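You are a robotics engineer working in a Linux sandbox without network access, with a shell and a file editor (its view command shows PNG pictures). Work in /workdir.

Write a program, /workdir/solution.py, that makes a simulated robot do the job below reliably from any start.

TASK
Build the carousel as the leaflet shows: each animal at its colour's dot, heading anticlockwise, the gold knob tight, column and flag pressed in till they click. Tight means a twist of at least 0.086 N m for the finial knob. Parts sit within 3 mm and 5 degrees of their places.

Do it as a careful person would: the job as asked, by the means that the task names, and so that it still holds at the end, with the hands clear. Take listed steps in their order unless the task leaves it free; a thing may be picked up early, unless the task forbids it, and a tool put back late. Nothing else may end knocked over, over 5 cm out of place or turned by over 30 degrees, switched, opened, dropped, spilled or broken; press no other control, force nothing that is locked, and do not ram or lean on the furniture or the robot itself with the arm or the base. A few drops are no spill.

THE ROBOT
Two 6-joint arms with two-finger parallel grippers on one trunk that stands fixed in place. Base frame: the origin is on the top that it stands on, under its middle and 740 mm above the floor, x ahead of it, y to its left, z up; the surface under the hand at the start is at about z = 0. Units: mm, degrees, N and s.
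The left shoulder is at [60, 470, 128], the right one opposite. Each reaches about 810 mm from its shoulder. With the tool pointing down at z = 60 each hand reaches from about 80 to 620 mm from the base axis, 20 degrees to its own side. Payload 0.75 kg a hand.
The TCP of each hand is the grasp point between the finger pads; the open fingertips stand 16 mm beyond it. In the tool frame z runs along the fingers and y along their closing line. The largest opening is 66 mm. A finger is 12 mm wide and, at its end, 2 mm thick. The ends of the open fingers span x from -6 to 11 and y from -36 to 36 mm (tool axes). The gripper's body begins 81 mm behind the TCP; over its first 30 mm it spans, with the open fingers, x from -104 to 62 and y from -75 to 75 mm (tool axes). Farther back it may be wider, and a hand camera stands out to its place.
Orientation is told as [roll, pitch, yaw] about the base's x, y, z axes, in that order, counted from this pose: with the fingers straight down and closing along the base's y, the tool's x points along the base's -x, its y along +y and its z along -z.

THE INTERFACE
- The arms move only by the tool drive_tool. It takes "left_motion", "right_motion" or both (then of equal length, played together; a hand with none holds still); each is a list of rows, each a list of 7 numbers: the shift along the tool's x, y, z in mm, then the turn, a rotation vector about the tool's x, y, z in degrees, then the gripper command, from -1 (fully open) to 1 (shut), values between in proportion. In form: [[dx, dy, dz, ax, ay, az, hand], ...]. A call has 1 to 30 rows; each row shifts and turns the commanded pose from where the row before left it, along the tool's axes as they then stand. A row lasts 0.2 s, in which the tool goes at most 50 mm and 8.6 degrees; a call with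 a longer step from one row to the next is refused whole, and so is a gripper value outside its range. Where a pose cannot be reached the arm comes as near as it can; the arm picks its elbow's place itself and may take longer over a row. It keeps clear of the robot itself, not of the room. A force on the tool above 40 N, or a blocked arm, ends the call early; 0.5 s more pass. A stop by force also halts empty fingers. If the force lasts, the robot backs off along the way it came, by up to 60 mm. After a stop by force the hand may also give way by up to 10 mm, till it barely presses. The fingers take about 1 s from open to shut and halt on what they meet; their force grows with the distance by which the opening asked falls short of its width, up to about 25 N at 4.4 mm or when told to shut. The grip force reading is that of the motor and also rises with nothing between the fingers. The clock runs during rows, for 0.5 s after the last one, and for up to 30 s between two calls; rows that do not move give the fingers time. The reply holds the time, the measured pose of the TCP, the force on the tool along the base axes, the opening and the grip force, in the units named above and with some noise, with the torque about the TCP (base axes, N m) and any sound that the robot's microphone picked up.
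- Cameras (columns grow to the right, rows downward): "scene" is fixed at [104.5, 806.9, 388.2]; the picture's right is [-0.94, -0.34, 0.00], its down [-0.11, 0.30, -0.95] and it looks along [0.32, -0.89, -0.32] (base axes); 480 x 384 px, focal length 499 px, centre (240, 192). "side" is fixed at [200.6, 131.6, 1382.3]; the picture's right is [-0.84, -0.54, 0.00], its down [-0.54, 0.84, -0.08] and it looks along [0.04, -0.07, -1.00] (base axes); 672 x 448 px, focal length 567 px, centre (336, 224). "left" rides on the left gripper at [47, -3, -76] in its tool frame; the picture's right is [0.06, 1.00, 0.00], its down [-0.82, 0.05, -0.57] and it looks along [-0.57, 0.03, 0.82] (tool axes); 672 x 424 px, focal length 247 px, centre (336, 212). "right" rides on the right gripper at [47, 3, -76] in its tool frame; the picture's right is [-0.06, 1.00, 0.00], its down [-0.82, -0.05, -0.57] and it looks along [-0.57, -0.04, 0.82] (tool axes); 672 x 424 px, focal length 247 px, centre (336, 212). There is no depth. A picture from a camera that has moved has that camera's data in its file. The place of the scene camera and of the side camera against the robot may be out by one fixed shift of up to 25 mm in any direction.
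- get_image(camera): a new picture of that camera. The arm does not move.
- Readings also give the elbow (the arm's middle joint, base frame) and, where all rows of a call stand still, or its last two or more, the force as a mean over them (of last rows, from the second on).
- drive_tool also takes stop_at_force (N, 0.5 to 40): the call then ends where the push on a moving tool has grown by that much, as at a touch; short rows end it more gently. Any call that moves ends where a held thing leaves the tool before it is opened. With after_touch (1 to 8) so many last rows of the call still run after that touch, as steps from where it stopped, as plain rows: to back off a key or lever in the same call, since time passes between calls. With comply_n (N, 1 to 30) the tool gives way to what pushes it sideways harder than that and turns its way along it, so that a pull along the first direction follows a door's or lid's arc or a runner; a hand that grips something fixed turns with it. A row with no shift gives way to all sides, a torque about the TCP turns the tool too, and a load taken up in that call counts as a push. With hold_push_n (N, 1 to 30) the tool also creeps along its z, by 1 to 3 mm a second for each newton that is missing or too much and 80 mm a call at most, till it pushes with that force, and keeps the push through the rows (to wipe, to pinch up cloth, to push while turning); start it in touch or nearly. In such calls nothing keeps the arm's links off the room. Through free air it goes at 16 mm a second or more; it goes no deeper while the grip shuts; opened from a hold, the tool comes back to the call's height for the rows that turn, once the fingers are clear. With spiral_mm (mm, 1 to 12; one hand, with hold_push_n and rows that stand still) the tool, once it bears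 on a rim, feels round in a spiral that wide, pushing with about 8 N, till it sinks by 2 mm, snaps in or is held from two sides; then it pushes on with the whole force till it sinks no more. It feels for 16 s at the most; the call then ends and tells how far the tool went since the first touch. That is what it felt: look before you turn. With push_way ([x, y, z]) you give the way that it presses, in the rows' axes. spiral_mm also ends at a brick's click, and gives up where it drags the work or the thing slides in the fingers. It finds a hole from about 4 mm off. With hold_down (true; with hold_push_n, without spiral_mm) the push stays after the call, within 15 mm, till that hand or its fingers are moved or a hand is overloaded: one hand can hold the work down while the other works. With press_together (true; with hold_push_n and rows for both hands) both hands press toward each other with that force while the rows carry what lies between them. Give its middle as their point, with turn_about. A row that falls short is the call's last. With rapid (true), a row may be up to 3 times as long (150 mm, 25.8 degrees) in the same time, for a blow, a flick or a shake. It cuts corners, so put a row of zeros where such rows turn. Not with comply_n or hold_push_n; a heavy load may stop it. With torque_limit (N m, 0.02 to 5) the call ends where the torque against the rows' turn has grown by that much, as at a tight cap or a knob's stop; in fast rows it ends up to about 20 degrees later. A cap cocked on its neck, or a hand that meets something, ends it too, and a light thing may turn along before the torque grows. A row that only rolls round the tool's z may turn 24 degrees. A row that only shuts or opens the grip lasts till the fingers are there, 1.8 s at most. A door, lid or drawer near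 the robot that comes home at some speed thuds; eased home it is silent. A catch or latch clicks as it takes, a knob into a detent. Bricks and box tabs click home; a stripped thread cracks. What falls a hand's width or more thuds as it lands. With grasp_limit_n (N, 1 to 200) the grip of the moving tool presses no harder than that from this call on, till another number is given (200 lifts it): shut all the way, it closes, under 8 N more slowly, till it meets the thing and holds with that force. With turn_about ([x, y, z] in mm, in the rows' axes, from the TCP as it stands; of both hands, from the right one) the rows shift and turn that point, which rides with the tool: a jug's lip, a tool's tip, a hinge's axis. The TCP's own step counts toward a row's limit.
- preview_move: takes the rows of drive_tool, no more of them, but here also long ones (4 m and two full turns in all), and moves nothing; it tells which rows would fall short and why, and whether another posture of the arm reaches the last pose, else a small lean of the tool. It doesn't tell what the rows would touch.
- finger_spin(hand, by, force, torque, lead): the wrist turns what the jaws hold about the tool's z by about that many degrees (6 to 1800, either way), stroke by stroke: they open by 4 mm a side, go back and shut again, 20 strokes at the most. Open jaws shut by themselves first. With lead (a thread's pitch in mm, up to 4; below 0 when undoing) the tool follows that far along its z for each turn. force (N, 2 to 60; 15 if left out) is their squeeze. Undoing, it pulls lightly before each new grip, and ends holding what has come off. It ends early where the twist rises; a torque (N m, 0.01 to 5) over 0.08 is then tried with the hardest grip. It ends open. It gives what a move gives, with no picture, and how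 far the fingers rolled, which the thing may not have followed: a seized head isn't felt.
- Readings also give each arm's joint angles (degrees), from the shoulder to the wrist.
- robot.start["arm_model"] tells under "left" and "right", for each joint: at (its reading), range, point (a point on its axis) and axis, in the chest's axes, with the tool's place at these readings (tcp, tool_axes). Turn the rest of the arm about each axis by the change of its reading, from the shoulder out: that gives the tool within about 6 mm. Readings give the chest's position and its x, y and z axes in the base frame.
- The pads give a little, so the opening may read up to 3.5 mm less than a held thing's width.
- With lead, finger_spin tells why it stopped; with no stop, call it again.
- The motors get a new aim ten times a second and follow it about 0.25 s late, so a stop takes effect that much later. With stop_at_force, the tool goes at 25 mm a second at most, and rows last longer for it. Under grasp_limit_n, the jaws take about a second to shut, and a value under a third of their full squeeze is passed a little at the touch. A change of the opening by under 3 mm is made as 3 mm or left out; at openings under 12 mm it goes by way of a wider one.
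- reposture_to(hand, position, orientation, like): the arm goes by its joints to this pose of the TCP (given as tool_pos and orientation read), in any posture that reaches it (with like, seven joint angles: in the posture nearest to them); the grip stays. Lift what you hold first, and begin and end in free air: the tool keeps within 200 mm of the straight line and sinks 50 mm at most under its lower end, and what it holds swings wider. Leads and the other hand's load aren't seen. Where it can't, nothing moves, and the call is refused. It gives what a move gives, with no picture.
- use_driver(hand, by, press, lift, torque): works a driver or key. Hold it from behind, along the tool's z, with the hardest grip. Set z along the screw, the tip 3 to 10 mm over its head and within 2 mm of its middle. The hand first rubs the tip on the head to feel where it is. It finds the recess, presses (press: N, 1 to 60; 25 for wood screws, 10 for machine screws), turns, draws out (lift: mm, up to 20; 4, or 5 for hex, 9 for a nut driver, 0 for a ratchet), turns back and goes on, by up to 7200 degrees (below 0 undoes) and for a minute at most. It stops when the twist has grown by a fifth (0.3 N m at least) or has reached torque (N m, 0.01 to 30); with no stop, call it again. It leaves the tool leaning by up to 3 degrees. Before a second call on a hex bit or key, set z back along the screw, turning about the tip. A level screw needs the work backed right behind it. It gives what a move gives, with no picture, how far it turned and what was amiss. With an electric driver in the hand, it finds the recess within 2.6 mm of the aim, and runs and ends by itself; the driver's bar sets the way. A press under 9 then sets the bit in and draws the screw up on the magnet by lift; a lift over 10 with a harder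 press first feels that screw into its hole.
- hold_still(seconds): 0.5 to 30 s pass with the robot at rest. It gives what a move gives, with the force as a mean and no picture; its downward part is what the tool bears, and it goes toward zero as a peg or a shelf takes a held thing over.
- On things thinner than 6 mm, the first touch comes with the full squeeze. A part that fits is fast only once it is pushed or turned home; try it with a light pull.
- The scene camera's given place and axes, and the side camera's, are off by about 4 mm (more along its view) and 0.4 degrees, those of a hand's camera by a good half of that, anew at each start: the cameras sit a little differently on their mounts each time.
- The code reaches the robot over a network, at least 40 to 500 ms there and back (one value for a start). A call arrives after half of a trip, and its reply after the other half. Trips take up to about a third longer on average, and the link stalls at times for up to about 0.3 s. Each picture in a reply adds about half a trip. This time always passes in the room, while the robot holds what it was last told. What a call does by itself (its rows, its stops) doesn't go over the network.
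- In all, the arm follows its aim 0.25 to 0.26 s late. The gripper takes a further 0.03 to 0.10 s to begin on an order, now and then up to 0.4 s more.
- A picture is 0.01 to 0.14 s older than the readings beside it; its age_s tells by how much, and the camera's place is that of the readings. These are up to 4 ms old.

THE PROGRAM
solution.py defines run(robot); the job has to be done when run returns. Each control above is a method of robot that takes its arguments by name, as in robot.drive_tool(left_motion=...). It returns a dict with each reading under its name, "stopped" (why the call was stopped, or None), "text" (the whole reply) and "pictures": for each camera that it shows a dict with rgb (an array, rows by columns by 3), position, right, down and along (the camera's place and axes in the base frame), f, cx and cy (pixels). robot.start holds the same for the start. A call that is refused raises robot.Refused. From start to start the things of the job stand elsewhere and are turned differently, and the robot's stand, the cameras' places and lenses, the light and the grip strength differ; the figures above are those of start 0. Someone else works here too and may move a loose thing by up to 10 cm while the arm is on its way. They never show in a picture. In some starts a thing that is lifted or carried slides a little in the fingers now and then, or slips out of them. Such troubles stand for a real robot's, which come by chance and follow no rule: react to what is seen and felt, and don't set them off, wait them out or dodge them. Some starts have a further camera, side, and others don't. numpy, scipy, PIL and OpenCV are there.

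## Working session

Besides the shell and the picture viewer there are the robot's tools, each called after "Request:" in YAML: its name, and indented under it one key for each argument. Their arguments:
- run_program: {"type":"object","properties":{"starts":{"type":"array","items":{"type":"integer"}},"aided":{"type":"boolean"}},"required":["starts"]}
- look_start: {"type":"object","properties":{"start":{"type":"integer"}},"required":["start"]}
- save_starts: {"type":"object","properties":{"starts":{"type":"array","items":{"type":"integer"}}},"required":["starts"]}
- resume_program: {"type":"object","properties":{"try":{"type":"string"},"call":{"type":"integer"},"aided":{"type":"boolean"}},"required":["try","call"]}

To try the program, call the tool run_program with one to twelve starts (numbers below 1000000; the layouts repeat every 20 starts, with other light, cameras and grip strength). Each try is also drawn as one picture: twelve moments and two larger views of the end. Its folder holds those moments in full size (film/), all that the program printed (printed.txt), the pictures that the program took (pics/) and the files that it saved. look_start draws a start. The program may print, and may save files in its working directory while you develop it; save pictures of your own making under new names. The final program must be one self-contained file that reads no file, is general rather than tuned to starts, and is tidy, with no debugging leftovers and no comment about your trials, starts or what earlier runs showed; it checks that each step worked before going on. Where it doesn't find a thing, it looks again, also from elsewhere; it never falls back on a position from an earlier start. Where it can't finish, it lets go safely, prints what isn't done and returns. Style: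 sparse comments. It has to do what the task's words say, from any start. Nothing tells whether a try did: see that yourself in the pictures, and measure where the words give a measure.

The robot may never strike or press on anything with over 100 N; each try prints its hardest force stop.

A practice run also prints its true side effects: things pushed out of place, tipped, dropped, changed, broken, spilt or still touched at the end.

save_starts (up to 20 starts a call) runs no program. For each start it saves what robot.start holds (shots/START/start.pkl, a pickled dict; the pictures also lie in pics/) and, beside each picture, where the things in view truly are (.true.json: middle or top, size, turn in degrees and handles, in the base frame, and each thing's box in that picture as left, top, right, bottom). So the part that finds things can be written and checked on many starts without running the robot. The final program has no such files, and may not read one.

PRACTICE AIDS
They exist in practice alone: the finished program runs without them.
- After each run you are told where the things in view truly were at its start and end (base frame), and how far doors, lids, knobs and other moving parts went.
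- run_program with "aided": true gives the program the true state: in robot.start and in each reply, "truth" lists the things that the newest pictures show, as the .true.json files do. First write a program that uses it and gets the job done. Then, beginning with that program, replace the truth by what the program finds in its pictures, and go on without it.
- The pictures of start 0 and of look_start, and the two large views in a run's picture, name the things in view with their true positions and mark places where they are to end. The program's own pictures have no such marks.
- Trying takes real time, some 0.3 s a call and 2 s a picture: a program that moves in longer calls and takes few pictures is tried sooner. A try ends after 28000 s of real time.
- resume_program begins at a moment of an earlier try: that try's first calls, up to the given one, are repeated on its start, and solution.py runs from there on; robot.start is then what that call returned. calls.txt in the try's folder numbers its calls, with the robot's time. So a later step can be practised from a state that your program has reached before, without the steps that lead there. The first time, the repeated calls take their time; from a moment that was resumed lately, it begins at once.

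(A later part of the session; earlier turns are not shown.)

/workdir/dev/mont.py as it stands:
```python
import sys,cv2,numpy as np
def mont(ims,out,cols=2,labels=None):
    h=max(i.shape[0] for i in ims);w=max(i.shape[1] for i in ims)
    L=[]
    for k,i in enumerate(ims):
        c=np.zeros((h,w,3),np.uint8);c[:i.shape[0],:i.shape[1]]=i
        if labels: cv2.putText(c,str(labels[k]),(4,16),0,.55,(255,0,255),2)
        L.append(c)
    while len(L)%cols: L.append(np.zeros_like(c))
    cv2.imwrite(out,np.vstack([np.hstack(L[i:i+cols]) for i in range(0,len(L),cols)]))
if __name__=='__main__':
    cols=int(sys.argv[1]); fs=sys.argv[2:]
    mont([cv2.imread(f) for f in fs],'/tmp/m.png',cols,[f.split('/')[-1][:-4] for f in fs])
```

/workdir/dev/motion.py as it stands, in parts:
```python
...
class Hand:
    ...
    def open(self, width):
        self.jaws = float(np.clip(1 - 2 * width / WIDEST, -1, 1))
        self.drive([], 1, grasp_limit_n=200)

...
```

```bash
cd /workdir/runs/009_start0; cat printed.txt | head; grep -v "spot #" out.txt | cut -c1-200 | sed -n '22,400p'
```

```text
     see #22 r plinth True 297 0.89 [-0.8  -0.47 -0.  ] [ 0.    0.01 -0.1 ] chi 1
     votes [13.05 53.38 42.03 50.62] 169.0
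     see #24 r plinth True 279 0.86 [-0.74 -0.6  -0.  ] [ 0.  -0.  -0.1] chi 0
     votes [16.02 59.36 46.97 56.25] 168.9
     see #26 r plinth True 282 0.83 [-1.29 -0.9   0.01] [-0.    0.01 -0.17] chi 1
     votes [17.89 65.94 51.84 62.31] 168.8
     see #28 r plinth True 318 0.81 [-0.1  0.  -0. ] [ 0.    0.   -0.01] chi 0
     votes [20.44 72.23 56.99 68.01] 168.8
plinth True [297.52  31.14  -0.2 ] 168.7
column True [ 251.77 -185.49    1.92] 5.2
tiger True [250.67 249.17   2.65] -92.6
turtle True [320.94 356.66   2.82] -92.8
tapir True [315.59 246.16   2.12] -92.6
elephant True [255.53 359.27   3.27] -92.3
pole True [405.46 325.72   3.42] -13.3
pole True [400.86 213.19   3.39] -3.3
pole True [402.74 269.49   3.81] 1.6
pole True [392.16 374.82   0.64] 5.2
canopy True [ 353.15 -299.91    4.45] 3.1
knob True [ 223.96 -262.87    1.98] 0.1
flag True [ 224.86 -339.05    1.75] -96.9
== checkpoint 30 survey t=77 real 80
plan column right fetch True 1.5 [297.54  31.15  22.8 ] lean 25
     see #33 r column True 122 0.61 [-0.76 -1.02  1.59] [-0.02 -0.06  2.89] chi 2
     see #35 r column True 161 0.54 [ 0.    0.11 -0.19] [-0.    0.03 -0.86] chi 1
   miss [-0.2  -0.03 -0.24]
   opening 28.6
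     see #40 r column True 236 0.62 [ 0.9   1.34 -0.27] [ 0.53 -0.56 -0.1 ] chi 1
plan column right held True 0.0 [298.54  31.12  22.77] lean 24
     see #42 r plinth True 202 0.86 [0.59 0.31 0.01] [0.   0.01 0.08] chi 2
     see #42 r column True 245 0.69 [ 0.02 -0.03  0.01] [ 0.01  0.   -0.06] chi 0
   vantage 7 (30, 20, 210, array([18., 77., 77.]))
     see #44 l plinth True 329 0.84 [-0.04 -0.06 -0.05] [-0.03  0.05 -0.02] chi 5
     see #44 l column False 105 0.49 [0. 0. 0.] [0. 0. 0.] chi -1
   peg left [3 3 3 3 4 4 4 4 5 5 6 6 6 7 7 6 6 6 6 9 9 9 9 8 7 6 6 5 4 4 3 3 3 3 2 2 2 2 2 2 2 2 2 2 2 2 3 3 2 2 2 2 2 3 3 3 3 3 3 3]
     see #45 r plinth True 201 0.85 [-0.09 -0.02  0.01] [-0.    0.   -0.01] chi 4
     see #45 r column True 244 0.69 [-0.05 -0.   -0.01] [ 0.01  0.02 -0.04] chi 0
   peg right [ 1  1  1  1  1  1  1  1  1  2  2  2  2  3  4  4  4  4  4  4  3  3  3  4  3  3  3  3  2  2  1  1  1  0  0  0 -1 -1 -1  0  0  0  0  1  1  1  1  1  1  1  1  0  0  0  0  1
  1  0  0  0]
   peg yaw -16.5
== checkpoint 45 hover column t=105 real 113
     see #51 l plinth True 303 0.85 [ 0.12 -0.07 -0.01] [-0.01  0.   -0.01] chi 1
     see #51 l column True 91 0.63 [0.11 0.02 0.67] [-0.    0.04  0.  ] chi 15
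     see #52 r plinth True 226 0.84 [-0.13 -0.16 -0.01] [ 0.   -0.   -0.02] chi 5
     see #52 r column True 245 0.76 [-0.04  0.01 -0.01] [0.01 0.01 0.01] chi 1
   align 27 [-0.42  0.76 26.73] 0.16 0.0
     see #58 l plinth True 295 0.85 [ 0.01 -0.02 -0.01] [-0.01  0.01 -0.01] chi 2
     see #58 l column True 99 0.62 [ 0.12 -0.09  0.31] [0.03 0.01 0.03] chi 9
     see #59 r plinth True 236 0.84 [-0.03  0.01  0.02] [-0.01  0.    0.  ] chi 7
     see #59 r column True 231 0.79 [-0.09  0.05 -0.05] [0.02 0.05 0.02] chi 10
   align 20 [-0.61 -0.63 18.41] 0.07 0.3
     see #65 l plinth True 295 0.85 [ 0.05 -0.01 -0.01] [-0.    0.   -0.01] chi 1
     see #65 l column True 96 0.61 [0.16 0.03 0.25] [ 0.    0.01 -0.08] chi 5
     see #66 r plinth True 237 0.86 [-0.07 -0.06 -0.  ] [ 0.   -0.   -0.01] chi 4
     see #66 r column True 242 0.76 [-0.05  0.03 -0.04] [0.   0.03 0.01] chi 7
   align 20 [ 0.51  1.66 22.5 ] 0.27 0.1
     see #72 l plinth True 289 0.83 [ 0.07 -0.01 -0.01] [-0.    0.   -0.01] chi 2
     see #72 l column True 98 0.6 [ 0.16 -0.02  0.45] [ 0.    0.01 -0.13] chi 12
     see #73 r plinth True 236 0.85 [-0.06 -0.06  0.  ] [-0.   -0.   -0.01] chi 5
     see #73 r column True 235 0.74 [-0.05  0.01 -0.02] [-0.01  0.03  0.01] chi 6
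   align 20 [ 1.91 -1.67 17.69] 0.19 -0.2
     see #77 l plinth True 291 0.82 [ 0.03 -0.01 -0.01] [-0.    0.   -0.01] chi 2
     see #77 l column True 100 0.54 [-0.14 -0.28 -0.26] [-0.02  0.02 -0.14] chi 18
     see #78 r plinth True 229 0.86 [-0.03 -0.01  0.01] [-0.  0. -0.] chi 6
     see #78 r column True 229 0.77 [-0.03  0.   -0.02] [0.   0.01 0.02] chi 4
   align 20 [ 0.13 -0.79 19.03] 0.2 -0.1
   lower to 12.0 (0, 0) [ 0.75  3.93 16.55] 0.7461103131574957 [ 0.9  2.9 10.7]
   lower to 19.5 (0, 0) [ 0.72  3.06 19.24] 0.548359915807691 [ 0.4  0.8 -2.6]
     see #86 l plinth True 281 0.84 [ 0.02 -0.   -0.  ] [-0.  0. -0.] chi 0
     see #86 l column True 98 0.64 [-1.4  -3.64  0.99] [-2.3   0.99 -0.19] chi 152
     see #87 r plinth True 231 0.85 [ 0.03 -0.01 -0.  ] [0. 0. 0.] chi 2
     see #87 r column True 241 0.78 [-0.8   0.21 -0.71] [ 0.12  0.42 -0.17] chi 19
   lower to 12.0 (np.float64(0.6535062985480412), np.float64(0.25085756468171017)) [ 1.16  3.4  16.35] 0.838188310417149 [1.8 2.9 7.3]
   lower to 19.5 (np.float64(0.6535062985480412), np.float64(0.25085756468171017)) [-0.58 -1.79 17.95] 0.2656998226923808 [-0.6 -0.5 -4. ]
   lower to 12.0 (np.float64(0.10950412552816163), np.float64(0.6913818384165964)) [ 1.    4.76 16.11] 0.9792899967239023 [ 1.5  4.8 10.9]
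   lower to 19.5 (np.float64(0.10950412552816163), np.float64(0.6913818384165964)) [-0.18  1.73 19.66] 0.2044737464337269 [ 0.8  0.4 -4. ]
   lower to 12.0 (np.float64(-0.5440021730198796), np.float64(0.4405242737348861)) [-0.19  2.48 16.85] 0.49653286950601655 [0.8 1.3 7.9]
   lower to 19.5 (np.float64(-0.5440021730198796), np.float64(0.4405242737348861)) [ 1.73 -0.18 20.64] 0.4034678829260438 [-0.2 -0.1 -2.8]
     see #109 l plinth True 291 0.82 [ 0.03 -0.01 -0.  ] [-0.    0.   -0.01] chi 1
     see #109 l column True 110 0.6 [ -3.91 -10.13   1.76] [-6.08  2.65 -1.42] chi 1011
     see #110 r plinth True 222 0.84 [-0.1  -0.1   0.01] [-0.    0.   -0.01] chi 5
     see #110 r column True 228 0.81 [-1.05  0.65 -0.57] [0.09 0.5  0.81] chi 17
   lower to 12.0 (np.float64(-0.6535062985480412), np.float64(-0.2508575646817103)) [ 0.82  1.41 15.84] 0.6162623894501683 [0.2 1.  8.6]
   lower to 19.5 (np.float64(-0.6535062985480412), np.float64(-0.2508575646817103)) [-0.25  0.74 19.47] 0.36202025103838986 [ 0.4  0.1 -4.3]
   lower to 12.0 (np.float64(-0.10950412552816172), np.float64(-0.6913818384165963)) [ 0.5   1.05 16.58] 0.6697738849972809 [0.9 2.7 8.3]
   lower to 19.5 (np.float64(-0.10950412552816172), np.float64(-0.6913818384165963)) [-0.1  -2.44 17.16] 0.2987491794457553 [ 0.6  0.3 -3.6]
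   lower to 12.0 (np.float64(0.5440021730198794), np.float64(-0.44052427373488645)) [ 1.05  1.56 16.51] 0.6951136658978192 [ 0.8 -1.   7.9]
   lower to 19.5 (np.float64(0.5440021730198794), np.float64(-0.44052427373488645)) [ 0.45  1.16 21.47] 0.16047442037078813 [-0.2 -0.9 -2.9]
     see #132 l plinth True 289 0.84 [ 0.05 -0.02 -0.01] [-0.    0.   -0.01] chi 1
     see #132 l column True 112 0.68 [-2.6  -7.77  1.02] [-4.43  1.93 -1.38] chi 590
     see #133 r plinth True 202 0.81 [-0.1  -0.15  0.01] [-0.    0.   -0.01] chi 3
     see #133 r column True 221 0.81 [-0.89  0.36 -0.45] [-0.12  0.25  1.09] chi 16
   lower to 12.0 (np.float64(1.040402755668352), np.float64(0.9367828489024015)) [ 1.86  3.3  17.28] 0.4923511882232774 [ 0.3 -1.4  7.3]
   lower to 19.5 (np.float64(1.040402755668352), np.float64(0.9367828489024015)) [ 0.62  1.07 19.4 ] 0.10631270890245659 [ 0.1 -1.  -3.7]
   lower to 12.0 (np.float64(0.29107636714486324), np.float64(1.3694066410273278)) [ 1.19  1.98 15.87] 0.4936044456940836 [ 0.6 -1.1  6.7]
   lower to 19.5 (np.float64(0.29107636714486324), np.float64(1.3694066410273278)) [ 0.61  0.   19.84] 0.09483773713454609 [ 0.2  1.3 -4.3]
   lower to 12.0 (np.float64(-0.5694313003061203), np.float64(1.2789636406996412)) [-0.93  3.31 17.16] 0.4904491863534469 [-0.1  0.8  8.3]
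   lower to 19.5 (np.float64(-0.5694313003061203), np.float64(1.2789636406996412)) [-2.5   3.1  19.94] 0.358779580270788 [ 0.1 -0.4 -3.7]
     see #155 l plinth True 280 0.84 [ 0.04 -0.02 -0.01] [-0.    0.   -0.01] chi 1
     see #155 l column True 123 0.67 [-0.75 -2.94  0.73] [-1.48  0.94 -1.48] chi 88
     see #156 r plinth True 180 0.83 [-0.03 -0.11  0.01] [-0.   -0.   -0.01] chi 6
     see #156 r column True 221 0.76 [-1.05  0.52 -0.35] [-0.08  0.2   0.98] chi 18
   lower to 12.0 (np.float64(-1.2124355652982142), np.float64(0.6999999999999998)) [-1.15  1.8  17.38] 0.5867258133063138 [-0.1 -1.7  6.5]
   lower to 19.5 (np.float64(-1.2124355652982142), np.float64(0.6999999999999998)) [-0.59  0.82 20.08] 0.09005690820163785 [-1.4 -0.3 -4.1]
   lower to 12.0 (np.float64(-1.3923306535155826), np.float64(-0.14633984857471488)) [-0.11  2.74 17.06] 0.8470544540999511 [0.5 0.1 8.1]
   lower to 19.5 (np.float64(-1.3923306535155826), np.float64(-0.14633984857471488)) [-2.61 -1.3  17.63] 0.35716275247061935 [ 0.9  0.5 -3.8]
   lower to 12.0 (np.float64(-1.040402755668352), np.float64(-0.9367828489024015)) [ 0.45  1.89 16.95] 0.7453367908206036 [0.8 2.4 7.4]
   lower to 19.5 (np.float64(-1.040402755668352), np.float64(-0.9367828489024015)) [ 0.78 -1.3  18.8 ] 0.18779174065473825 [ 0.3 -0.2 -5. ]
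     see #178 l plinth True 291 0.83 [ 0.02 -0.   -0.  ] [-0.    0.   -0.01] chi 2
     see #178 l column True 120 0.64 [-1.35 -4.82  0.68] [-2.89  1.28 -1.19] chi 253
     see #179 r plinth True 188 0.82 [-0.02 -0.15  0.01] [-0.01 -0.   -0.  ] chi 6
     see #179 r column True 218 0.8 [-1.19  0.32 -0.41] [-0.04  0.25  1.27] chi 17
   lower to 12.0 (np.float64(-0.2910763671448637), np.float64(-1.3694066410273278)) [ 0.38  0.53 15.85] 0.3995035870134091 [-0.3 -0.3  6.5]
   lower to 19.5 (np.float64(-0.2910763671448637), np.float64(-1.3694066410273278)) [-1.48 -0.49 19.34] 0.056838263297885674 [ 0.1 -0.1 -3.8]
   lower to 12.0 (np.float64(0.5694313003061197), np.float64(-1.2789636406996414)) [ 0.61  0.94 15.81] 0.8587260310253328 [-1.3 -0.2  6.4]
   lower to 19.5 (np.float64(0.5694313003061197), np.float64(-1.2789636406996414)) [ 0.77 -0.67 21.55] 0.2836103422868093 [-0.5 -0.7 -2.8]
   lower to 12.0 (np.float64(1.2124355652982137), np.float64(-0.7000000000000006)) [ 1.24  0.87 16.25] 0.6241681508549151 [-1.4 -4.1  6.2]
   lower to 19.5 (np.float64(1.2124355652982137), np.float64(-0.7000000000000006)) [ 1.6  -0.02 18.66] 0.11049990945687391 [-0.1 -0.6 -4.3]
     see #198 l plinth True 288 0.83 [ 0.02 -0.01 -0.  ] [-0.  0. -0.] chi 1
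     see #198 l column True 123 0.7 [ 0.21 -0.21  0.28] [-0.04  0.03 -0.18] chi 6
     see #199 r plinth True 178 0.83 [ 0.01 -0.09  0.01] [-0. -0.  0.] chi 6
     see #199 r column True 216 0.82 [-0.14 -0.08 -0.1 ] [-0.09  0.03  0.1 ] chi 14
   lower to 12.0 (np.float64(1.3923306535155826), np.float64(0.1463398485747141)) [ 1.9   3.53 16.58] 1.0506576764327877 [0.1 0.1 8.2]
   lower to 19.5 (np.float64(1.3923306535155826), np.float64(0.1463398485747141)) [ 1.31  2.04 20.27] 0.1599396403832182 [ 0.  -0.1 -3.7]
TROUBLE the column does not go in
plan column right held True 1.4 [298.4   31.62  22.71] lean 44
     see #209 r plinth True 112 0.81 [ 0.07 -0.01 -0.  ] [ 0.   -0.01  0.01] chi 3
     see #209 r column True 218 0.79 [-1.1  -1.96  0.04] [-1.25  0.65  0.07] chi 1
   vantage 27 (-15, 20, 130, array([35., 97., 97.]))
     see #211 l plinth True 491 0.77 [-0.   -0.25 -0.  ] [-0.02  0.03 -0.02] chi 2
     see #211 l column True 144 0.6 [-0.14 -0.59  0.56] [-0.11  0.03  0.59] chi 29
   peg left [ 9 10 10 10 10 10 10 10 10 10 10 10 10 10 11 11 10 10 11 11 11 11 11 11 12 13 12 12 11 11 11 11 11 13 12 12 12 11 10  8  6  4  3  3  4  4  5  5  5  5  6  5  5  5  6  6
  7  7  9  9]
     see #212 r plinth True 76 0.82 [-0.1   0.03  0.  ] [ 0.    0.   -0.01] chi 7
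     see #212 r column True 176 0.72 [-0.15 -0.18 -0.05] [-0.14  0.09 -0.06] chi 6
   peg right [0 0 0 0 0 0 0 0 0 0 0 0 0 0 0 0 0 0 0 0 0 0 0 0 0 0 0 0 0 0 0 0 0 0 0 0 0 0 0 0 0 0 0 0 0 0 0 0 0 0 0 0 0 0 0 0 0 0 0 0]
   peg yaw 4.5
== checkpoint 212 hover column t=332 real 422
     see #218 l plinth True 460 0.75 [-0.   -0.12 -0.  ] [-0.01  0.01 -0.01] chi 4
     see #218 l column True 123 0.61 [ 0.09 -0.02 -0.18] [ 0.09 -0.08 -0.11] chi 3
     see #219 r plinth True 135 0.9 [ 0.   -0.02  0.  ] [-0. -0. -0.] chi 2
     see #219 r column True 174 0.74 [-0.05 -0.02 -0.02] [ 0.01  0.01 -0.01] chi 2
   align 27 [-0.37 -0.74 26.62] 0.48 -0.1
     see #225 l plinth True 439 0.76 [-0.01 -0.05 -0.  ] [-0.    0.01 -0.01] chi 2
     see #225 l column True 136 0.59 [ 0.07  0.08 -0.31] [ 0.11 -0.09 -0.35] chi 11
     see #226 r plinth True 151 0.89 [ 0.   -0.02  0.  ] [-0. -0. -0.] chi 5
     see #226 r column True 177 0.73 [-0.03 -0.04 -0.  ] [-0.03  0.01 -0.02] chi 1
   align 20 [-0.23  1.9  20.83] 0.64 -1.1
     see #232 l plinth True 428 0.79 [-0.01  0.07 -0.  ] [-0.  0. -0.] chi 2
     see #232 l column True 133 0.62 [ 0.27 -0.    0.41] [ 0.03 -0.06 -0.41] chi 15
     see #233 r plinth True 145 0.82 [-0.04  0.01  0.01] [-0. -0. -0.] chi 14
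     see #233 r column True 164 0.64 [-0.34 -0.29 -2.58] [0.02 0.06 0.14] chi 191
   align 20 [-1.31 -0.71 18.57] 0.08 -0.1
     see #239 l plinth True 431 0.76 [ 0.   -0.01 -0.  ] [-0.    0.   -0.01] chi 2
     see #239 l column True 130 0.58 [ 0.51 -0.55  2.88] [ 0.14 -0.28 -0.28] chi 87
     see #240 r plinth True 136 0.88 [-0.01 -0.03  0.  ] [-0. -0. -0.] chi 3
     see #240 r column True 172 0.73 [-0.35  0.53 -0.14] [-0.13  0.21 -0.06] chi 8
   align 20 [ 0.29  0.8  24.13] 0.27 -0.3
     see #246 l plinth True 430 0.76 [-0.01 -0.    0.  ] [-0.  0. -0.] chi 1
     see #246 l column True 136 0.62 [0.39 0.45 0.18] [ 0.18 -0.08 -0.29] chi 10
     see #247 r plinth True 142 0.87 [ 0.01 -0.    0.01] [-0. -0.  0.] chi 4
     see #247 r column True 169 0.67 [-0.12 -0.02 -0.06] [-0.04  0.06 -0.1 ] chi 5
   align 20 [ 0.01  0.95 20.89] 0.42 -0.3
   lower to 12.0 (0, 0) [ 0.41  1.82 17.12] 0.5143950485103085 [-0.3 -1.3  6.3]
   lower to 19.5 (0, 0) [ 0.28  0.02 20.16] 0.01668337626680351 [ 0.4 -0.2 -4.8]
     see #253 l plinth True 429 0.75 [-0.01 -0.02 -0.  ] [-0.  0. -0.] chi 1
     see #253 l column True 131 0.68 [-0.48 -0.37  0.11] [-0.1   0.14  0.03] chi 15
     see #254 r plinth True 139 0.93 [ 0.04 -0.02 -0.  ] [-0. -0.  0.] chi 4
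     see #254 r column True 161 0.67 [-0.09 -0.14 -0.06] [-0.16  0.06 -0.12] chi 17
   lower to 12.0 (np.float64(0.6535062985480412), np.float64(0.25085756468171017)) [ 0.83  1.86 16.15] 0.6704990809213925 [ 0.7 -0.8  6.6]
   lower to 19.5 (np.float64(0.6535062985480412), np.float64(0.25085756468171017)) [ 1.05  1.81 20.36] 0.10013289505783557 [ 0.6  1.7 -3.4]
   lower to 12.0 (np.float64(0.10950412552816163), np.float64(0.6913818384165964)) [ 0.56  1.23 12.27] 0.3682133813880908 [1.4 1.6 1.9]
     see #268 l plinth True 411 0.76 [-0.01 -0.06 -0.  ] [-0.    0.01 -0.01] chi 2
     see #268 l column True 118 0.63 [-0.89 -3.02 -0.02] [-1.41  0.57 -0.44] chi 47
     see #269 r plinth True 164 0.93 [ 0.02 -0.05  0.01] [-0. -0.  0.] chi 6
     see #269 r column True 151 0.7 [-0.34  0.49 -0.09] [-0.05  0.16  0.46] chi 10
   entered [-0.43 -1.49 12.35] 1.3029505033590074
   lower to 0.0 (0, 0) [ 0.62 -0.75  0.85] 0.19822424319275309 [-0.2 -1.1  3.6]
   lower to -3.0 (0, 0) [0.56 1.66 0.71] 0.6882024177435039 [ 1.1 -1.7  5.7]
   lower to -6.0 (0, 0) [1.09 2.67 0.59] 1.079332509193852 [-0.6 -0.6  8.9]
   lower to -9.0 (0, 0) [1.32 3.07 0.53] 1.2813296701720356 [-0.8 -1.3  9.6]
   lower to -12.0 (0, 0) [1.69 5.19 0.28] 1.6716132977666043 [-1.6 -3.4 10.8]
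   lower to -15.0 (0, 0) [2.07 5.85 0.33] 1.8782369089877697 [-2.  -2.6 13.3]
     see #279 l plinth True 414 0.72 [-0.01 -0.03 -0.  ] [-0.    0.01 -0.01] chi 2
     see #279 l column True 165 0.63 [-3.25 -4.41 -0.48] [-0.33  1.3   0.3 ] chi 180
     see #280 r plinth True 169 0.92 [3.27 3.42 0.02] [ 0.    0.01 -0.05] chi 58
     see #280 r column True 177 0.7 [-2.37 -3.72 -0.25] [-0.58 -0.54 -0.09] chi 66
   seated [1.83 5.94 0.11] 0.9259888781606249
== checkpoint 280 done column t=419 real 553
plan turtle left fetch True 3.7 [285.44 -27.05  19.86] lean 30
     see #284 l turtle True 53 0.92 [-0.72  0.34  0.51] [ 0.04 -0.02  0.22] chi 3
     see #286 l turtle True 55 0.78 [ 0.01 -0.01 -0.08] [ 0.01  0.03 -0.02] chi 1
   miss [-0.03 -0.27  0.78]
   opening 13.5
     see #291 l turtle True 56 0.98 [-0.25 -2.2   0.86] [ 0.11  0.92 -0.97] chi 7
plan turtle left held True 1.2 [285.01 -26.71  19.84] lean 30
     see #294 l plinth True 173 0.79 [ 1.26  4.32 -0.01] [-0.    0.02 -0.1 ] chi 31
     see #294 l column True 70 0.71 [-1.08 -3.08 -0.1 ] [-0.53 -0.27 -0.32] chi 52
     see #294 l turtle True 61 0.8 [-1.03  0.23  1.23] [-0.08  0.03  0.35] chi 2
   vantage 11 (45, 20, 165, array([35., 58., 58.]))
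== checkpoint 295 hover turtle t=458 real 605
     see #300 r plinth True 214 0.85 [ 1.74  1.25 -0.01] [ 0.   -0.    0.46] chi 9
     see #300 r column True 112 0.75 [-1.   -0.4   1.03] [-0.81  1.24  0.19] chi 31
     see #300 r turtle True 133 0.86 [ 0.6  -0.81 -0.98] [-0.09 -0.53 -0.07] chi 26
     see #301 l plinth True 167 0.79 [-0.09  0.91  0.  ] [ 0.01  0.01 -0.21] chi 20
     see #301 l turtle True 61 0.87 [-0.21 -0.16  0.09] [-0.26  0.13 -0.07] chi 9
   align 30 [-0.77 -3.96 29.6 ] 0.6 -0.4
     see #307 r plinth True 221 0.85 [-0.03 -0.09  0.01] [-0.  0.  0.] chi 1
     see #307 r turtle True 131 0.87 [ 0.21 -0.17 -0.33] [ 0.02 -0.1  -0.02] chi 10
     see #308 l plinth True 162 0.81 [-0.05  0.03 -0.01] [-0.    0.01 -0.02] chi 1
     see #308 l turtle True 89 1.0 [-0.08  0.01  0.04] [-0.01  0.04 -0.  ] chi 4
   align 30 [-0.18 -0.78 30.75] 0.17 -0.0
     see #314 r plinth True 210 0.82 [-0.01 -0.05  0.  ] [0. 0. 0.] chi 1
     see #314 r turtle True 126 0.84 [ 0.08 -0.06 -0.16] [ 0.03 -0.05  0.  ] chi 4
     see #315 l plinth True 175 0.82 [-0.01  0.03 -0.01] [ 0.    0.01 -0.01] chi 2
     see #315 l turtle True 61 0.95 [-0.05  0.04  0.03] [ 0.07  0.01 -0.01] chi 4
   align 23 [ 0.13 -0.73 23.8 ] 0.31 0.2
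     see #321 r plinth True 206 0.81 [ 0.01 -0.01  0.  ] [-0. -0. -0.] chi 1
     see #321 r turtle True 126 0.91 [ 0.04 -0.01  0.07] [ 0.01 -0.04  0.01] chi 3
     see #322 l plinth True 174 0.83 [ 0.03  0.05 -0.  ] [ 0.    0.01 -0.  ] chi 4
     see #322 l turtle True 61 0.92 [-0.03  0.01  0.02] [ 0.03  0.02 -0.03] chi 3
   align 23 [-0.35 -0.97 23.61] 0.34 -0.1
     see #326 r plinth True 205 0.8 [-0.   -0.01  0.  ] [-0. -0. -0.] chi 0
     see #326 r turtle True 127 0.87 [ 0.12 -0.03 -0.14] [ 0.02 -0.02  0.02] chi 6
     see #327 l plinth True 175 0.79 [0.05 0.04 0.  ] [0.   0.01 0.  ] chi 4
     see #327 l turtle True 63 0.81 [-0.04  0.05  0.01] [0.03 0.   0.1 ] chi 8
   align 23 [-0.25 -0.04 22.97] 0.27 0.0
   lower to 15.0 (0, 0) [-0.37 -0.47 14.74] 0.15124373656458204 [ 1.1 -1.6  2.2]
     see #329 r plinth True 192 0.79 [-0.02 -0.01  0.  ] [-0. -0. -0.] chi 1
     see #329 r turtle True 95 0.92 [ 0.16 -0.06 -0.14] [ 0.01 -0.03  0.01] chi 6
     see #330 l plinth True 179 0.74 [ 0.02 -0.02 -0.  ] [ 0.   -0.    0.01] chi 2
     see #330 l turtle True 50 0.94 [-0.03  0.04 -0.  ] [0.03 0.01 0.07] chi 8
   entered [-0.52 -0.49 13.97] 0.12909917270955332
   lower to 0.0 (0, 0) [ 0.59 -0.75  3.18] 0.3275675283028024 [-3.6 -0.4 12.1]
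   lower to -3.0 (0, 0) [ 0.7  -0.84  3.2 ] 0.41687153307009445 [-3.2  3.5 14. ]
   lower to -5.0 (0, 0) [ 0.79 -1.09  3.24] 0.6391856203330535 [-3.2  4.9 11.7]
     see #337 r plinth True 179 0.86 [-0.   -0.05  0.  ] [ 0. -0.  0.] chi 2
     see #337 r turtle True 146 0.88 [ 0.05 -0.07 -0.24] [0.19 0.16 0.25] chi 1
     see #338 l plinth True 227 0.75 [-0.05 -0.02  0.  ] [ 0.   -0.    0.02] chi 2
     see #338 l turtle True 98 0.92 [-0.18  0.37 -0.23] [-0.31 -0.03  0.04] chi 7
   seated [ 0.65 -0.48  2.77] 0.5889377405616899
== checkpoint 338 done turtle t=508 real 695
```

```bash
cd /workdir/dev; export OMP_NUM_THREADS=1 OPENBLAS_NUM_THREADS=1; cat > k2.py <<'E'
from off import *
import glob
run=sorted(glob.glob('../runs/%s*'%sys.argv[1]),key=len)[0]; h=sys.argv[2]; a,b=map(int,sys.argv[3:5])
C=[c for c in pickle.load(open(run+'/calls.pkl','rb')) if c[1]==h]
f=lambda v:' '.join('%6.2f'%x for x in v)
for p,c in zip(C,C[1:]):
    if a<=c[0]<=b: print('%3d'%c[0],'dcmd',f(np.degrees(c[2]-p[2])),'| dq',f(np.degrees(c[3]-p[3])),'| lag',f(np.degrees(c[2]-c[3])),'| F',c[4])
E
python3 k2.py 009 right 36 100; python3 k2.py 009 right 262 280;  python3 k2.py 009 left 285 340
```

```text
 36 dcmd   0.57   1.07   0.65  -0.23  -2.02   1.38 | dq   0.31   1.09   0.63  -0.02  -1.88   0.62 | lag   0.37   1.15   0.13  -0.04  -0.38   0.63 | F [0.6 0.6 3.1]
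 37 dcmd   0.71   1.83   0.55   0.82  -2.49  -0.36 | dq   0.62   1.77   0.64   1.00  -2.58  -0.20 | lag   0.46   1.20   0.04  -0.22  -0.29   0.47 | F [0.3 1.  2.8]
 38 dcmd   0.00   0.00   0.00   0.00   0.00   0.00 | dq   0.03   0.04   0.05  -0.06  -0.03   0.23 | lag   0.43   1.16  -0.01  -0.16  -0.26   0.24 | F [ 0.4 -3.3  6. ]
 39 dcmd  -0.31  -4.16  -4.76  -2.60   7.41   3.82 | dq  -0.03  -2.73  -3.65  -2.62   6.62   3.74 | lag   0.15  -0.27  -1.12  -0.13   0.53   0.33 | F [ 0.3  0.2 -4.5]
 41 dcmd  16.95  37.16 -52.82 -18.37  11.40  44.53 | dq  17.06  35.96 -52.96 -18.51  11.73  44.66 | lag   0.05   0.93  -0.98   0.01   0.20   0.20 | F [-1.9 -6.9 -2.2]
 46 dcmd  -0.88   0.48   2.79   0.40  -3.08  -0.81 | dq  -0.52   0.77   1.24   0.04  -2.29  -0.31 | lag  -0.32   0.64   0.58   0.37  -0.59  -0.30 | F [0.6 2.1 1.9]
 47 dcmd   0.56  -1.24   0.74   0.20  -0.37   0.06 | dq   0.31  -0.03   0.75  -0.04  -0.43   0.11 | lag  -0.08  -0.57   0.57   0.62  -0.53  -0.35 | F [1.  2.7 1. ]
 48 dcmd  -0.49  -0.19   0.12   0.18   0.18  -0.11 | dq  -0.23   0.02   0.40   0.38   0.09  -0.22 | lag  -0.33  -0.78   0.29   0.42  -0.44  -0.24 | F [2.1 3.5 0.9]
 49 dcmd   0.39  -0.16  -1.31  -0.39  -0.21   0.34 | dq   0.21  -0.05   0.05  -0.28  -0.60   0.23 | lag  -0.16  -0.89  -1.07   0.31  -0.04  -0.13 | F [ 0.2 -1.7 -2.4]
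 50 dcmd  -0.39  -0.13  -0.17   0.35   0.89  -0.31 | dq   0.03  -0.01  -0.27  -0.09   0.38   0.00 | lag  -0.58  -1.01  -0.96   0.75   0.47  -0.45 | F [ 0.  -0.8 -3.4]
 53 dcmd  -0.08   1.45   2.42   0.09  -2.00  -0.06 | dq  -0.14  -0.04   1.14   0.27  -1.50   0.03 | lag  -0.52   0.49   0.32   0.58  -0.03  -0.54 | F [-0.4  1.1  1.7]
 54 dcmd   0.09  -0.01  -0.91  -0.33   0.74  -0.09 | dq  -0.11   0.00  -0.08  -0.22   0.49  -0.14 | lag  -0.32   0.47  -0.50   0.47   0.22  -0.50 | F [-2.4 -6.3 -2.8]
 55 dcmd   0.27  -0.03   0.90   0.31  -0.66   0.19 | dq   0.00   0.06   0.15   0.20  -0.40  -0.03 | lag  -0.06   0.39   0.25   0.58  -0.04  -0.27 | F [0.8 1.8 1.9]
 56 dcmd   0.06  -0.80  -1.33  -0.26   0.52   0.06 | dq   0.05  -0.03  -0.43  -0.09   0.66   0.21 | lag  -0.05  -0.39  -0.65   0.40  -0.18  -0.42 | F [-1.5 -3.9 -3.4]
 57 dcmd   0.02   0.44   1.36   0.24  -0.56  -0.28 | dq  -0.03   0.01   0.63   0.23  -0.72  -0.55 | lag   0.00   0.05   0.08   0.41  -0.02  -0.15 | F [2.1 3.4 1.7]
 60 dcmd   0.11   0.53  -1.27  -0.64   0.38   0.91 | dq   0.07   0.07  -0.89  -0.31   0.59   0.71 | lag   0.04   0.50  -0.30   0.07  -0.24   0.05 | F [-3.3 -6.7 -2.3]
 61 dcmd   0.04  -0.95   1.15   0.14  -0.24  -0.56 | dq   0.22  -0.02   0.26  -0.19  -0.04   0.03 | lag  -0.14  -0.43   0.59   0.40  -0.43  -0.54 | F [1.6 3.4 0.5]
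 62 dcmd  -0.50   0.28   0.17   0.26  -0.16  -0.13 | dq  -0.14   0.06   0.51   0.01  -0.36  -0.24 | lag  -0.50  -0.20   0.25   0.66  -0.23  -0.43 | F [2.  4.1 1.7]
 63 dcmd   0.13  -0.75  -0.98   0.10   0.19   0.30 | dq  -0.01  -0.03   0.05   0.12  -0.14   0.37 | lag  -0.36  -0.92  -0.78   0.63   0.09  -0.50 | F [ 0.3  0.6 -2.1]
 64 dcmd   0.09   0.38  -0.19  -0.10   0.16  -0.29 | dq  -0.05  -0.04  -0.49   0.14   0.26  -0.58 | lag  -0.22  -0.50  -0.49   0.39  -0.01  -0.22 | F [-1.8 -4.3 -3.5]
 67 dcmd   0.16   0.03   1.09  -0.26  -0.32   0.49 | dq   0.00  -0.00   0.27  -0.24   0.01   0.60 | lag  -0.06  -0.47   0.34   0.37  -0.34  -0.32 | F [1.3 4.8 1. ]
 68 dcmd   0.06   0.19  -0.55   0.36  -0.07  -0.40 | dq   0.06  -0.00   0.11   0.00  -0.30  -0.23 | lag  -0.06  -0.28  -0.32   0.73  -0.11  -0.49 | F [-0.6  0.1 -0.7]
 69 dcmd  -0.11   0.00  -0.38   0.06   0.33  -0.09 | dq   0.04  -0.02  -0.44   0.02   0.46  -0.04 | lag  -0.21  -0.25  -0.26   0.77  -0.23  -0.53 | F [-2.3 -4.9 -3. ]
 70 dcmd  -0.31   0.22   0.99   0.05  -0.28  -0.02 | dq  -0.35  -0.03   0.16   0.61  -0.02  -0.56 | lag  -0.18  -0.01   0.57   0.22  -0.49   0.02 | F [1.8 2.7 1.7]
 71 dcmd   0.50   0.38   0.10  -0.71  -0.15   0.45 | dq   0.11   0.08   0.58  -0.59  -0.47   0.32 | lag   0.21   0.30   0.08   0.09  -0.17   0.15 | F [1.4 2.8 5.6]
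 74 dcmd   0.14  -0.47  -0.91   0.46   0.17  -0.31 | dq   0.38  -0.10  -0.36  -0.12  -0.04   0.04 | lag  -0.02  -0.07  -0.47   0.67   0.04  -0.20 | F [-2.  -5.4 -2.1]
 75 dcmd  -0.42   0.62   0.30   0.13   0.13  -0.06 | dq  -0.12   0.03  -0.07   0.22   0.13   0.14 | lag  -0.33   0.53  -0.10   0.58   0.04  -0.40 | F [ 0.  -0.6 -0.5]
 76 dcmd  -0.03  -0.40   0.43  -0.27   0.00  -0.22 | dq  -0.02   0.08  -0.09  -0.06   0.21  -0.06 | lag  -0.34   0.05   0.43   0.37  -0.17  -0.56 | F [0.5 1.5 0.2]
 79 dcmd  -0.02   0.40  -0.58   0.28  -0.27  -0.17 | dq  -0.03   0.03   0.22  -0.17  -0.15  -0.02 | lag  -0.34   0.42  -0.38   0.82  -0.29  -0.71 | F [-2.5 -6.1 -1. ]
 80 dcmd   0.14  -1.23  -0.02   0.13  -0.04  -0.10 | dq   0.01  -0.06   0.01   0.64  -0.52  -0.64 | lag  -0.21  -0.75  -0.40   0.31   0.18  -0.17 | F [2.  5.6 0.1]
 81 dcmd  -0.09   0.89  -0.05  -0.66   0.39   0.81 | dq  -0.07  -0.00   0.02  -0.50   0.27   0.32 | lag  -0.23   0.14  -0.47   0.16   0.31   0.32 | F [-0.9 -0.9 -0.1]
 82 dcmd   0.31   0.01  -0.07   0.47   0.12   0.05 | dq   0.01   0.01  -0.08   0.00   0.44   0.66 | lag   0.07   0.14  -0.47   0.62  -0.02  -0.29 | F [-2.  -6.7 -1.6]
 83 dcmd   0.03  -0.17   0.54   0.07  -0.30  -0.60 | dq   0.07   0.06  -0.15   0.04   0.11  -0.32 | lag   0.03  -0.08   0.22   0.65  -0.42  -0.57 | F [-0.2 -0.2  0. ]
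 84 dcmd  -0.39   0.80   1.24   0.03  -1.45  -0.14 | dq  -0.08   0.16   0.53   0.25  -1.68  -0.37 | lag  -0.28   0.56   0.92   0.43  -0.19  -0.34 | F [ 0.9  2.9 10.7]
 85 dcmd   0.37  -1.70  -1.83  -0.43   1.61   0.73 | dq  -0.02  -0.08  -0.45  -0.01   0.73   0.02 | lag   0.11  -1.06  -0.46   0.01   0.68   0.36 | F [ 0.4  0.8 -2.6]
 88 dcmd  -0.13  -1.46   4.04  -0.15  -4.66  -1.11 | dq   0.06  -1.26   3.25  -0.27  -3.98  -0.39 | lag  -0.08  -1.26   0.34   0.14  -0.00  -0.36 | F [2.9 5.7 3.4]
 89 dcmd   0.02  -0.23  -0.58   0.11   0.41   0.70 | dq   0.03  -0.05   0.03  -0.18  -0.01   0.59 | lag  -0.10  -1.44  -0.27   0.42   0.41  -0.24 | F [ 1.8  4.1 -0.5]
 90 dcmd  -0.21  -0.17  -0.26   0.34   0.21  -0.64 | dq  -0.00  -0.02  -0.13   0.21   0.37  -0.65 | lag  -0.30  -1.59  -0.40   0.55   0.25  -0.22 | F [-0.3  0.5 -3.3]
 91 dcmd   0.00  -0.15   0.84  -0.42  -0.33   0.75 | dq   0.00  -0.02  -0.03  -0.10   0.14   0.43 | lag  -0.30  -1.71   0.47   0.23  -0.22   0.09 | F [3.3 6.5 0.4]
 92 dcmd  -0.01  -0.13   0.07   0.29  -0.06  -0.69 | dq  -0.02  -0.16   0.25   0.02  -0.09  -0.03 | lag  -0.29  -1.69   0.28   0.51  -0.18  -0.57 | F [3.3 7.8 0.5]
 93 dcmd   0.13   2.04   0.81  -0.03  -1.26  -0.13 | dq   0.17  -0.04   0.53  -0.29  -1.58  -0.34 | lag  -0.33   0.39   0.57   0.77   0.13  -0.36 | F [1.8 2.9 7.3]
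 94 dcmd  -0.18  -2.11  -1.75   0.12   1.69   0.56 | dq  -0.02  -0.26  -0.22   0.07   1.47   0.43 | lag  -0.48  -1.46  -0.97   0.83   0.35  -0.23 | F [-0.6 -0.5 -4. ]
 95 dcmd   0.08   1.84   0.01  -0.05  -0.20  -0.45 | dq  -0.01  -0.03  -0.11   0.40  -0.06  -0.08 | lag  -0.39   0.42  -0.84   0.38   0.21  -0.60 | F [-2.4 -2.6 -0.4]
 96 dcmd  -0.04   0.21  -0.27  -0.49   0.13   0.02 | dq  -0.03   0.04  -0.18  -0.59  -0.06  -0.11 | lag  -0.40   0.58  -0.93   0.48   0.40  -0.47 | F [-2.4 -6.5 -1.9]
 97 dcmd  -0.02   0.13  -0.12   0.48   0.09   0.22 | dq  -0.04   0.21  -0.66   0.40   0.55  -0.09 | lag  -0.38   0.51  -0.40   0.55  -0.06  -0.16 | F [-3.2 -6.4 -2.5]
 98 dcmd   0.27  -0.50   1.17  -0.10  -0.58   0.18 | dq   0.02  -0.04   0.48   0.00  -0.54  -0.00 | lag  -0.13   0.05   0.29   0.45  -0.10   0.03 | F [1.2 2.9 1.8]
 99 dcmd  -0.16   0.51  -0.87  -0.00   0.38  -0.00 | dq   0.01   0.10  -0.08  -0.05   0.07   0.31 | lag  -0.30   0.47  -0.50   0.50   0.21  -0.29 | F [-3.4 -5.9 -2.8]
100 dcmd  -0.07   0.28   1.74   0.07  -1.47  -0.49 | dq  -0.08   0.06   0.78   0.17  -1.73  -0.15 | lag  -0.28   0.69   0.46   0.40   0.48  -0.63 | F [ 1.5  4.8 10.9]
262 dcmd   0.39   0.06   0.87  -0.20  -0.54   0.51 | dq   0.28  -0.08   0.45  -0.57  -0.51   0.78 | lag  -0.11  -1.39   0.28   1.36  -0.24  -1.06 | F [ 4.5  7.1 -0.8]
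263 dcmd  -0.34   0.39  -0.61   0.43   0.53  -0.38 | dq  -0.10  -0.02  -0.03   0.98   0.11  -0.77 | lag  -0.36  -0.98  -0.30   0.81   0.19  -0.67 | F [ 0.3  2.7 -1.9]
264 dcmd  -0.06   0.42   0.25  -0.36   0.10   0.23 | dq  -0.26  -0.04   0.03   0.35   0.15  -0.85 | lag  -0.15  -0.51  -0.09   0.11   0.13   0.41 | F [ 0.8  1.9 -0.6]
265 dcmd   0.32   0.96  -0.25  -0.58  -0.34   0.75 | dq   0.07  -0.02   0.04  -1.38  -0.02   1.75 | lag   0.10   0.46  -0.38   0.91  -0.19  -0.60 | F [ 1.2 -1.7  0.4]
266 dcmd   0.07   0.39  -0.25   0.56   0.05  -0.69 | dq  -0.03   0.10  -0.00   1.30  -0.21  -1.53 | lag   0.20   0.75  -0.62   0.17   0.07   0.24 | F [-2.6 -3.7 -0.4]
267 dcmd   0.08   0.51   1.50  -0.16  -1.39   0.23 | dq   0.11   0.42   0.85  -0.19  -1.50   0.11 | lag   0.18   0.85   0.03   0.20   0.17   0.36 | F [1.4 1.6 1.9]
270 dcmd  -0.37   0.58   2.59   2.82  -4.76  -2.98 | dq  -0.10   0.50   2.40   1.95  -4.17  -1.56 | lag  -0.10   0.93   0.22   1.07  -0.42  -1.06 | F [-0.2 -1.1  3.6]
271 dcmd   0.31   0.27   0.25   0.38  -0.53  -0.39 | dq   0.08   0.10   0.28   1.31  -1.02  -1.91 | lag   0.13   1.10   0.19   0.14   0.08   0.46 | F [ 1.1 -1.7  5.7]
272 dcmd  -0.21   0.27   0.24   0.36  -0.51  -0.34 | dq   0.01   0.02   0.25  -0.52  -0.72   1.10 | lag  -0.09   1.36   0.17   1.03   0.29  -0.97 | F [-0.6 -0.6  8.9]
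273 dcmd  -0.07   0.28   0.23   0.44  -0.03  -0.48 | dq   0.01  -0.01   0.15  -0.02  -0.35   0.08 | lag  -0.18   1.65   0.26   1.49   0.62  -1.54 | F [-0.8 -1.3  9.6]
274 dcmd  -0.03   0.28   0.22   0.44  -0.81  -0.45 | dq  -0.00   0.22  -0.04   0.87  -0.55  -1.00 | lag  -0.20   1.71   0.52   1.05   0.36  -0.99 | F [-1.6 -3.4 10.8]
275 dcmd   0.00   0.29   0.22   0.48  -0.35  -0.49 | dq   0.05   0.03   0.07  -0.43  -0.33   0.38 | lag  -0.25   1.97   0.67   1.96   0.34  -1.86 | F [-2.  -2.6 13.3]
276 dcmd   0.24  -2.28  -0.83  -1.48  -0.44   1.75 | dq   0.01  -0.01  -0.04   0.27  -0.04  -0.39 | lag  -0.02  -0.31  -0.12   0.21  -0.06   0.29 | F [0.7 0.8 1.4]
277 dcmd   0.00   0.00   0.00   0.00   0.00   0.00 | dq  -0.01  -0.03  -0.01  -0.99   0.09   1.30 | lag  -0.02  -0.28  -0.11   1.20  -0.15  -1.01 | F [ 0.   0.1 -1.7]
278 dcmd  -0.26  -5.16   3.31  -1.21   1.41   1.35 | dq  -0.06  -4.31   2.75  -0.53   1.67   0.48 | lag  -0.22  -1.13   0.44   0.52  -0.41  -0.14 | F [ 2.2  5.9 -0.5]
285 dcmd  -2.73   3.12   2.37  -1.94  -6.39   0.29 | dq  -3.48   2.05   1.93  -1.78  -5.95  -0.68 | lag   0.07   0.57   0.34   0.73  -0.44  -0.31 | F [0.6 0.8 1.9]
287 dcmd  -0.51   0.88   0.81  -0.24  -1.46   1.28 | dq  -0.17   1.00   1.06  -0.35  -1.41   1.50 | lag  -0.27   0.45   0.09   0.83  -0.50  -0.53 | F [0.9 0.2 2.4]
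288 dcmd  -1.31   1.37   0.86  -1.06  -2.47   0.53 | dq  -1.30   1.21   1.11  -1.10  -2.93   0.80 | lag  -0.28   0.61  -0.17   0.87  -0.04  -0.80 | F [1.3 0.5 2.5]
289 dcmd   0.00   0.00   0.00   0.00   0.00   0.00 | dq  -0.04   0.13  -0.02   0.04   0.08  -0.01 | lag  -0.24   0.49  -0.15   0.83  -0.11  -0.79 | F [-0.3  2.2  5.2]
290 dcmd   0.03  -5.76  -3.79   2.97   6.90  -5.45 | dq   0.06  -4.23  -3.38   3.06   7.01  -5.25 | lag  -0.27  -1.04  -0.56   0.74  -0.22  -0.99 | F [-0.1  0.  -4.4]
293 dcmd -76.55  37.23 -57.87  64.21   4.95 -186.81 | dq -76.88  38.25 -59.05  65.23   5.40 -187.77 | lag   0.07  -2.05   0.63  -0.28  -0.67  -0.03 | F [ 1.4 -8.2  0.6]
296 dcmd   0.48  -0.24   2.86  -0.07  -2.99   0.02 | dq   0.48  -0.43   2.99  -0.10  -3.35  -0.06 | lag   0.07  -1.86   0.50  -0.25  -0.31   0.05 | F [ 2.2 -8.7  0. ]
297 dcmd  -0.06  -0.13  -0.99  -0.25   0.71   0.28 | dq  -0.04  -0.08  -0.45   0.03   0.70   0.28 | lag   0.05  -1.91  -0.03  -0.53  -0.30   0.05 | F [-0.7  1.5 -3.2]
298 dcmd   0.06  -0.08   1.04  -0.21  -0.42  -0.02 | dq   0.03  -0.11   0.42  -0.23  -0.13  -0.02 | lag   0.07  -1.88   0.58  -0.50  -0.59   0.05 | F [ 0.9 -8.  -0.5]
299 dcmd  -0.04  -0.00  -0.59  -0.07  -0.09   0.02 | dq   0.01  -0.08   0.07  -0.16  -0.22  -0.00 | lag   0.03  -1.80  -0.08  -0.41  -0.46   0.07 | F [ 0.4 -2.1 -2.2]
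302 dcmd   0.35  -0.20   0.62  -0.50   0.82   0.38 | dq   0.26  -0.09  -0.25  -0.52   0.34   0.42 | lag   0.12  -1.91   0.79  -0.38   0.02   0.03 | F [ 1.3 -5.8 -2.8]
303 dcmd   0.03  -0.03   0.10   0.31   0.17  -0.13 | dq   0.06  -0.12   0.23   0.03   0.43  -0.10 | lag   0.08  -1.82   0.65  -0.10  -0.24   0.00 | F [ 1.7 -6.7 -0.3]
304 dcmd  -0.11   1.47  -0.87  -0.05  -0.43   0.10 | dq  -0.00  -0.03   0.05  -0.02  -0.11   0.17 | lag  -0.03  -0.32  -0.27  -0.13  -0.56  -0.07 | F [-0.6  5.7 -0.9]
305 dcmd   0.00   0.08  -0.08   0.04  -0.02  -0.18 | dq  -0.03  -0.02  -0.05   0.08   0.01  -0.12 | lag   0.01  -0.22  -0.30  -0.18  -0.58  -0.13 | F [-1.8  3.9 -1. ]
306 dcmd   0.08   0.07  -0.03  -0.19  -0.02   0.13 | dq   0.01  -0.02  -0.02  -0.03  -0.06   0.04 | lag   0.09  -0.12  -0.31  -0.34  -0.54  -0.04 | F [-1.1  4.1 -0.7]
309 dcmd   0.03   0.45   1.58   0.44  -0.94  -0.76 | dq   0.04   0.08   0.91   0.06  -1.15  -0.44 | lag   0.08   0.25   0.36   0.05  -0.32  -0.36 | F [ 0.7 -2.4  1.6]
310 dcmd  -0.10   0.24  -0.98   0.07   0.44   0.05 | dq  -0.01   0.09  -0.44   0.06   0.43   0.04 | lag  -0.02   0.40  -0.19   0.05  -0.32  -0.35 | F [-2.   7.7 -1.9]
311 dcmd   0.02   0.19   0.82  -0.12  -0.35  -0.05 | dq   0.03   0.20   0.24  -0.03  -0.48  -0.17 | lag  -0.02   0.39   0.39  -0.04  -0.20  -0.23 | F [-0.4  1.1  0.6]
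312 dcmd  -0.06   0.09  -0.75   0.08   0.27   0.19 | dq   0.00   0.05  -0.04   0.24   0.05   0.07 | lag  -0.08   0.43  -0.33  -0.20   0.02  -0.10 | F [-1.1  5.  -0.6]
313 dcmd  -0.00   0.06  -0.04  -0.36   0.14  -0.08 | dq  -0.04  -0.01   0.02   0.03   0.11  -0.40 | lag  -0.04   0.50  -0.38  -0.59   0.05   0.22 | F [-0.8  5.4  0. ]
316 dcmd   0.17  -1.83   0.79  -0.21  -0.28   0.19 | dq  -0.04   0.13  -0.18  -0.32   0.21  -0.05 | lag   0.16  -1.45   0.59  -0.49  -0.44   0.45 | F [ 1.8 -5.2 -0.3]
317 dcmd   0.05  -0.06   0.14   0.41  -0.14   0.27 | dq   0.19  -0.09   0.33  -0.05  -0.18   0.60 | lag   0.03  -1.42   0.40  -0.03  -0.41   0.13 | F [ 1.3 -7.1  0. ]
318 dcmd  -0.20   1.26  -0.87   0.13   0.08  -0.57 | dq   0.01  -0.00  -0.09  -0.07  -0.12   0.08 | lag  -0.18  -0.16  -0.38   0.17  -0.21  -0.52 | F [-0.9  5.4 -2.7]
319 dcmd  -0.10   0.13   0.04   0.11   0.24  -0.16 | dq  -0.05  -0.01  -0.01   0.10  -0.03  -0.16 | lag  -0.24  -0.02  -0.33   0.18   0.06  -0.52 | F [-1.4  2.8 -0.7]
320 dcmd  -0.04   0.23   0.05  -0.01   0.08   0.10 | dq  -0.17   0.02  -0.05   0.34   0.06  -0.28 | lag  -0.10   0.19  -0.23  -0.17   0.08  -0.14 | F [-0.2  1.8 -0.9]
323 dcmd   0.31  -1.32   0.73  -0.59  -0.30   0.48 | dq   0.10  -0.04   0.05  -0.55   0.03   0.49 | lag   0.10  -1.09   0.45  -0.21  -0.25  -0.16 | F [ 0.8 -1.5 -0.9]
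324 dcmd   0.00   1.46  -0.41   0.66   0.03  -0.68 | dq  -0.05   0.03  -0.08   0.57   0.12  -0.88 | lag   0.16   0.34   0.11  -0.12  -0.33   0.04 | F [-0.5  0.9  1.6]
325 dcmd   0.02  -0.46   0.41  -0.56  -0.15   0.62 | dq  -0.01   0.01   0.05  -0.10  -0.02   0.53 | lag   0.18  -0.13   0.47  -0.58  -0.46   0.13 | F [0.3 1.3 0.4]
328 dcmd   0.07   1.00   0.86   0.51  -1.27  -0.83 | dq   0.04   0.39   1.05   0.19  -1.54  -0.70 | lag   0.22   0.49   0.28  -0.26  -0.19   0.01 | F [ 1.1 -1.6  2.2]
331 dcmd  -0.00   0.99   1.31   0.70  -2.06  -1.29 | dq   0.00   0.83   0.97   0.70  -1.67  -1.14 | lag   0.21   0.64   0.62  -0.26  -0.57  -0.15 | F [-3.6 -0.4 12.1]
332 dcmd  -0.00   0.23   0.23  -0.27  -0.38  -0.28 | dq  -0.04   0.01   0.02   0.12  -0.02  -0.10 | lag   0.25   0.86   0.83  -0.66  -0.93  -0.33 | F [-3.2  3.5 14. ]
333 dcmd  -0.00   0.15   0.15   0.05  -0.26  -0.18 | dq   0.01  -0.16   0.32   0.12  -0.40  -0.21 | lag   0.24   1.17   0.66  -0.72  -0.79  -0.30 | F [-3.2  4.9 11.7]
334 dcmd  -0.23  -1.66  -0.61   0.45   0.60   0.27 | dq  -0.01   0.06  -0.10   0.01   0.19  -0.08 | lag   0.02  -0.55   0.15  -0.29  -0.38   0.05 | F [-1.1  2.3 -0.4]
335 dcmd   0.00   0.00   0.00   0.00   0.00   0.00 | dq  -0.01  -0.02  -0.04   0.00   0.15   0.02 | lag   0.02  -0.54   0.19  -0.29  -0.53   0.03 | F [ 0.1  2.2 -0.4]
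336 dcmd  -1.34  -2.96  -0.85  -0.75   3.18   0.38 | dq  -1.14  -1.95   0.04  -0.73   2.34   0.04 | lag  -0.17  -1.55  -0.70  -0.31   0.31   0.37 | F [ 0.2 -0.5 -2.8]
```

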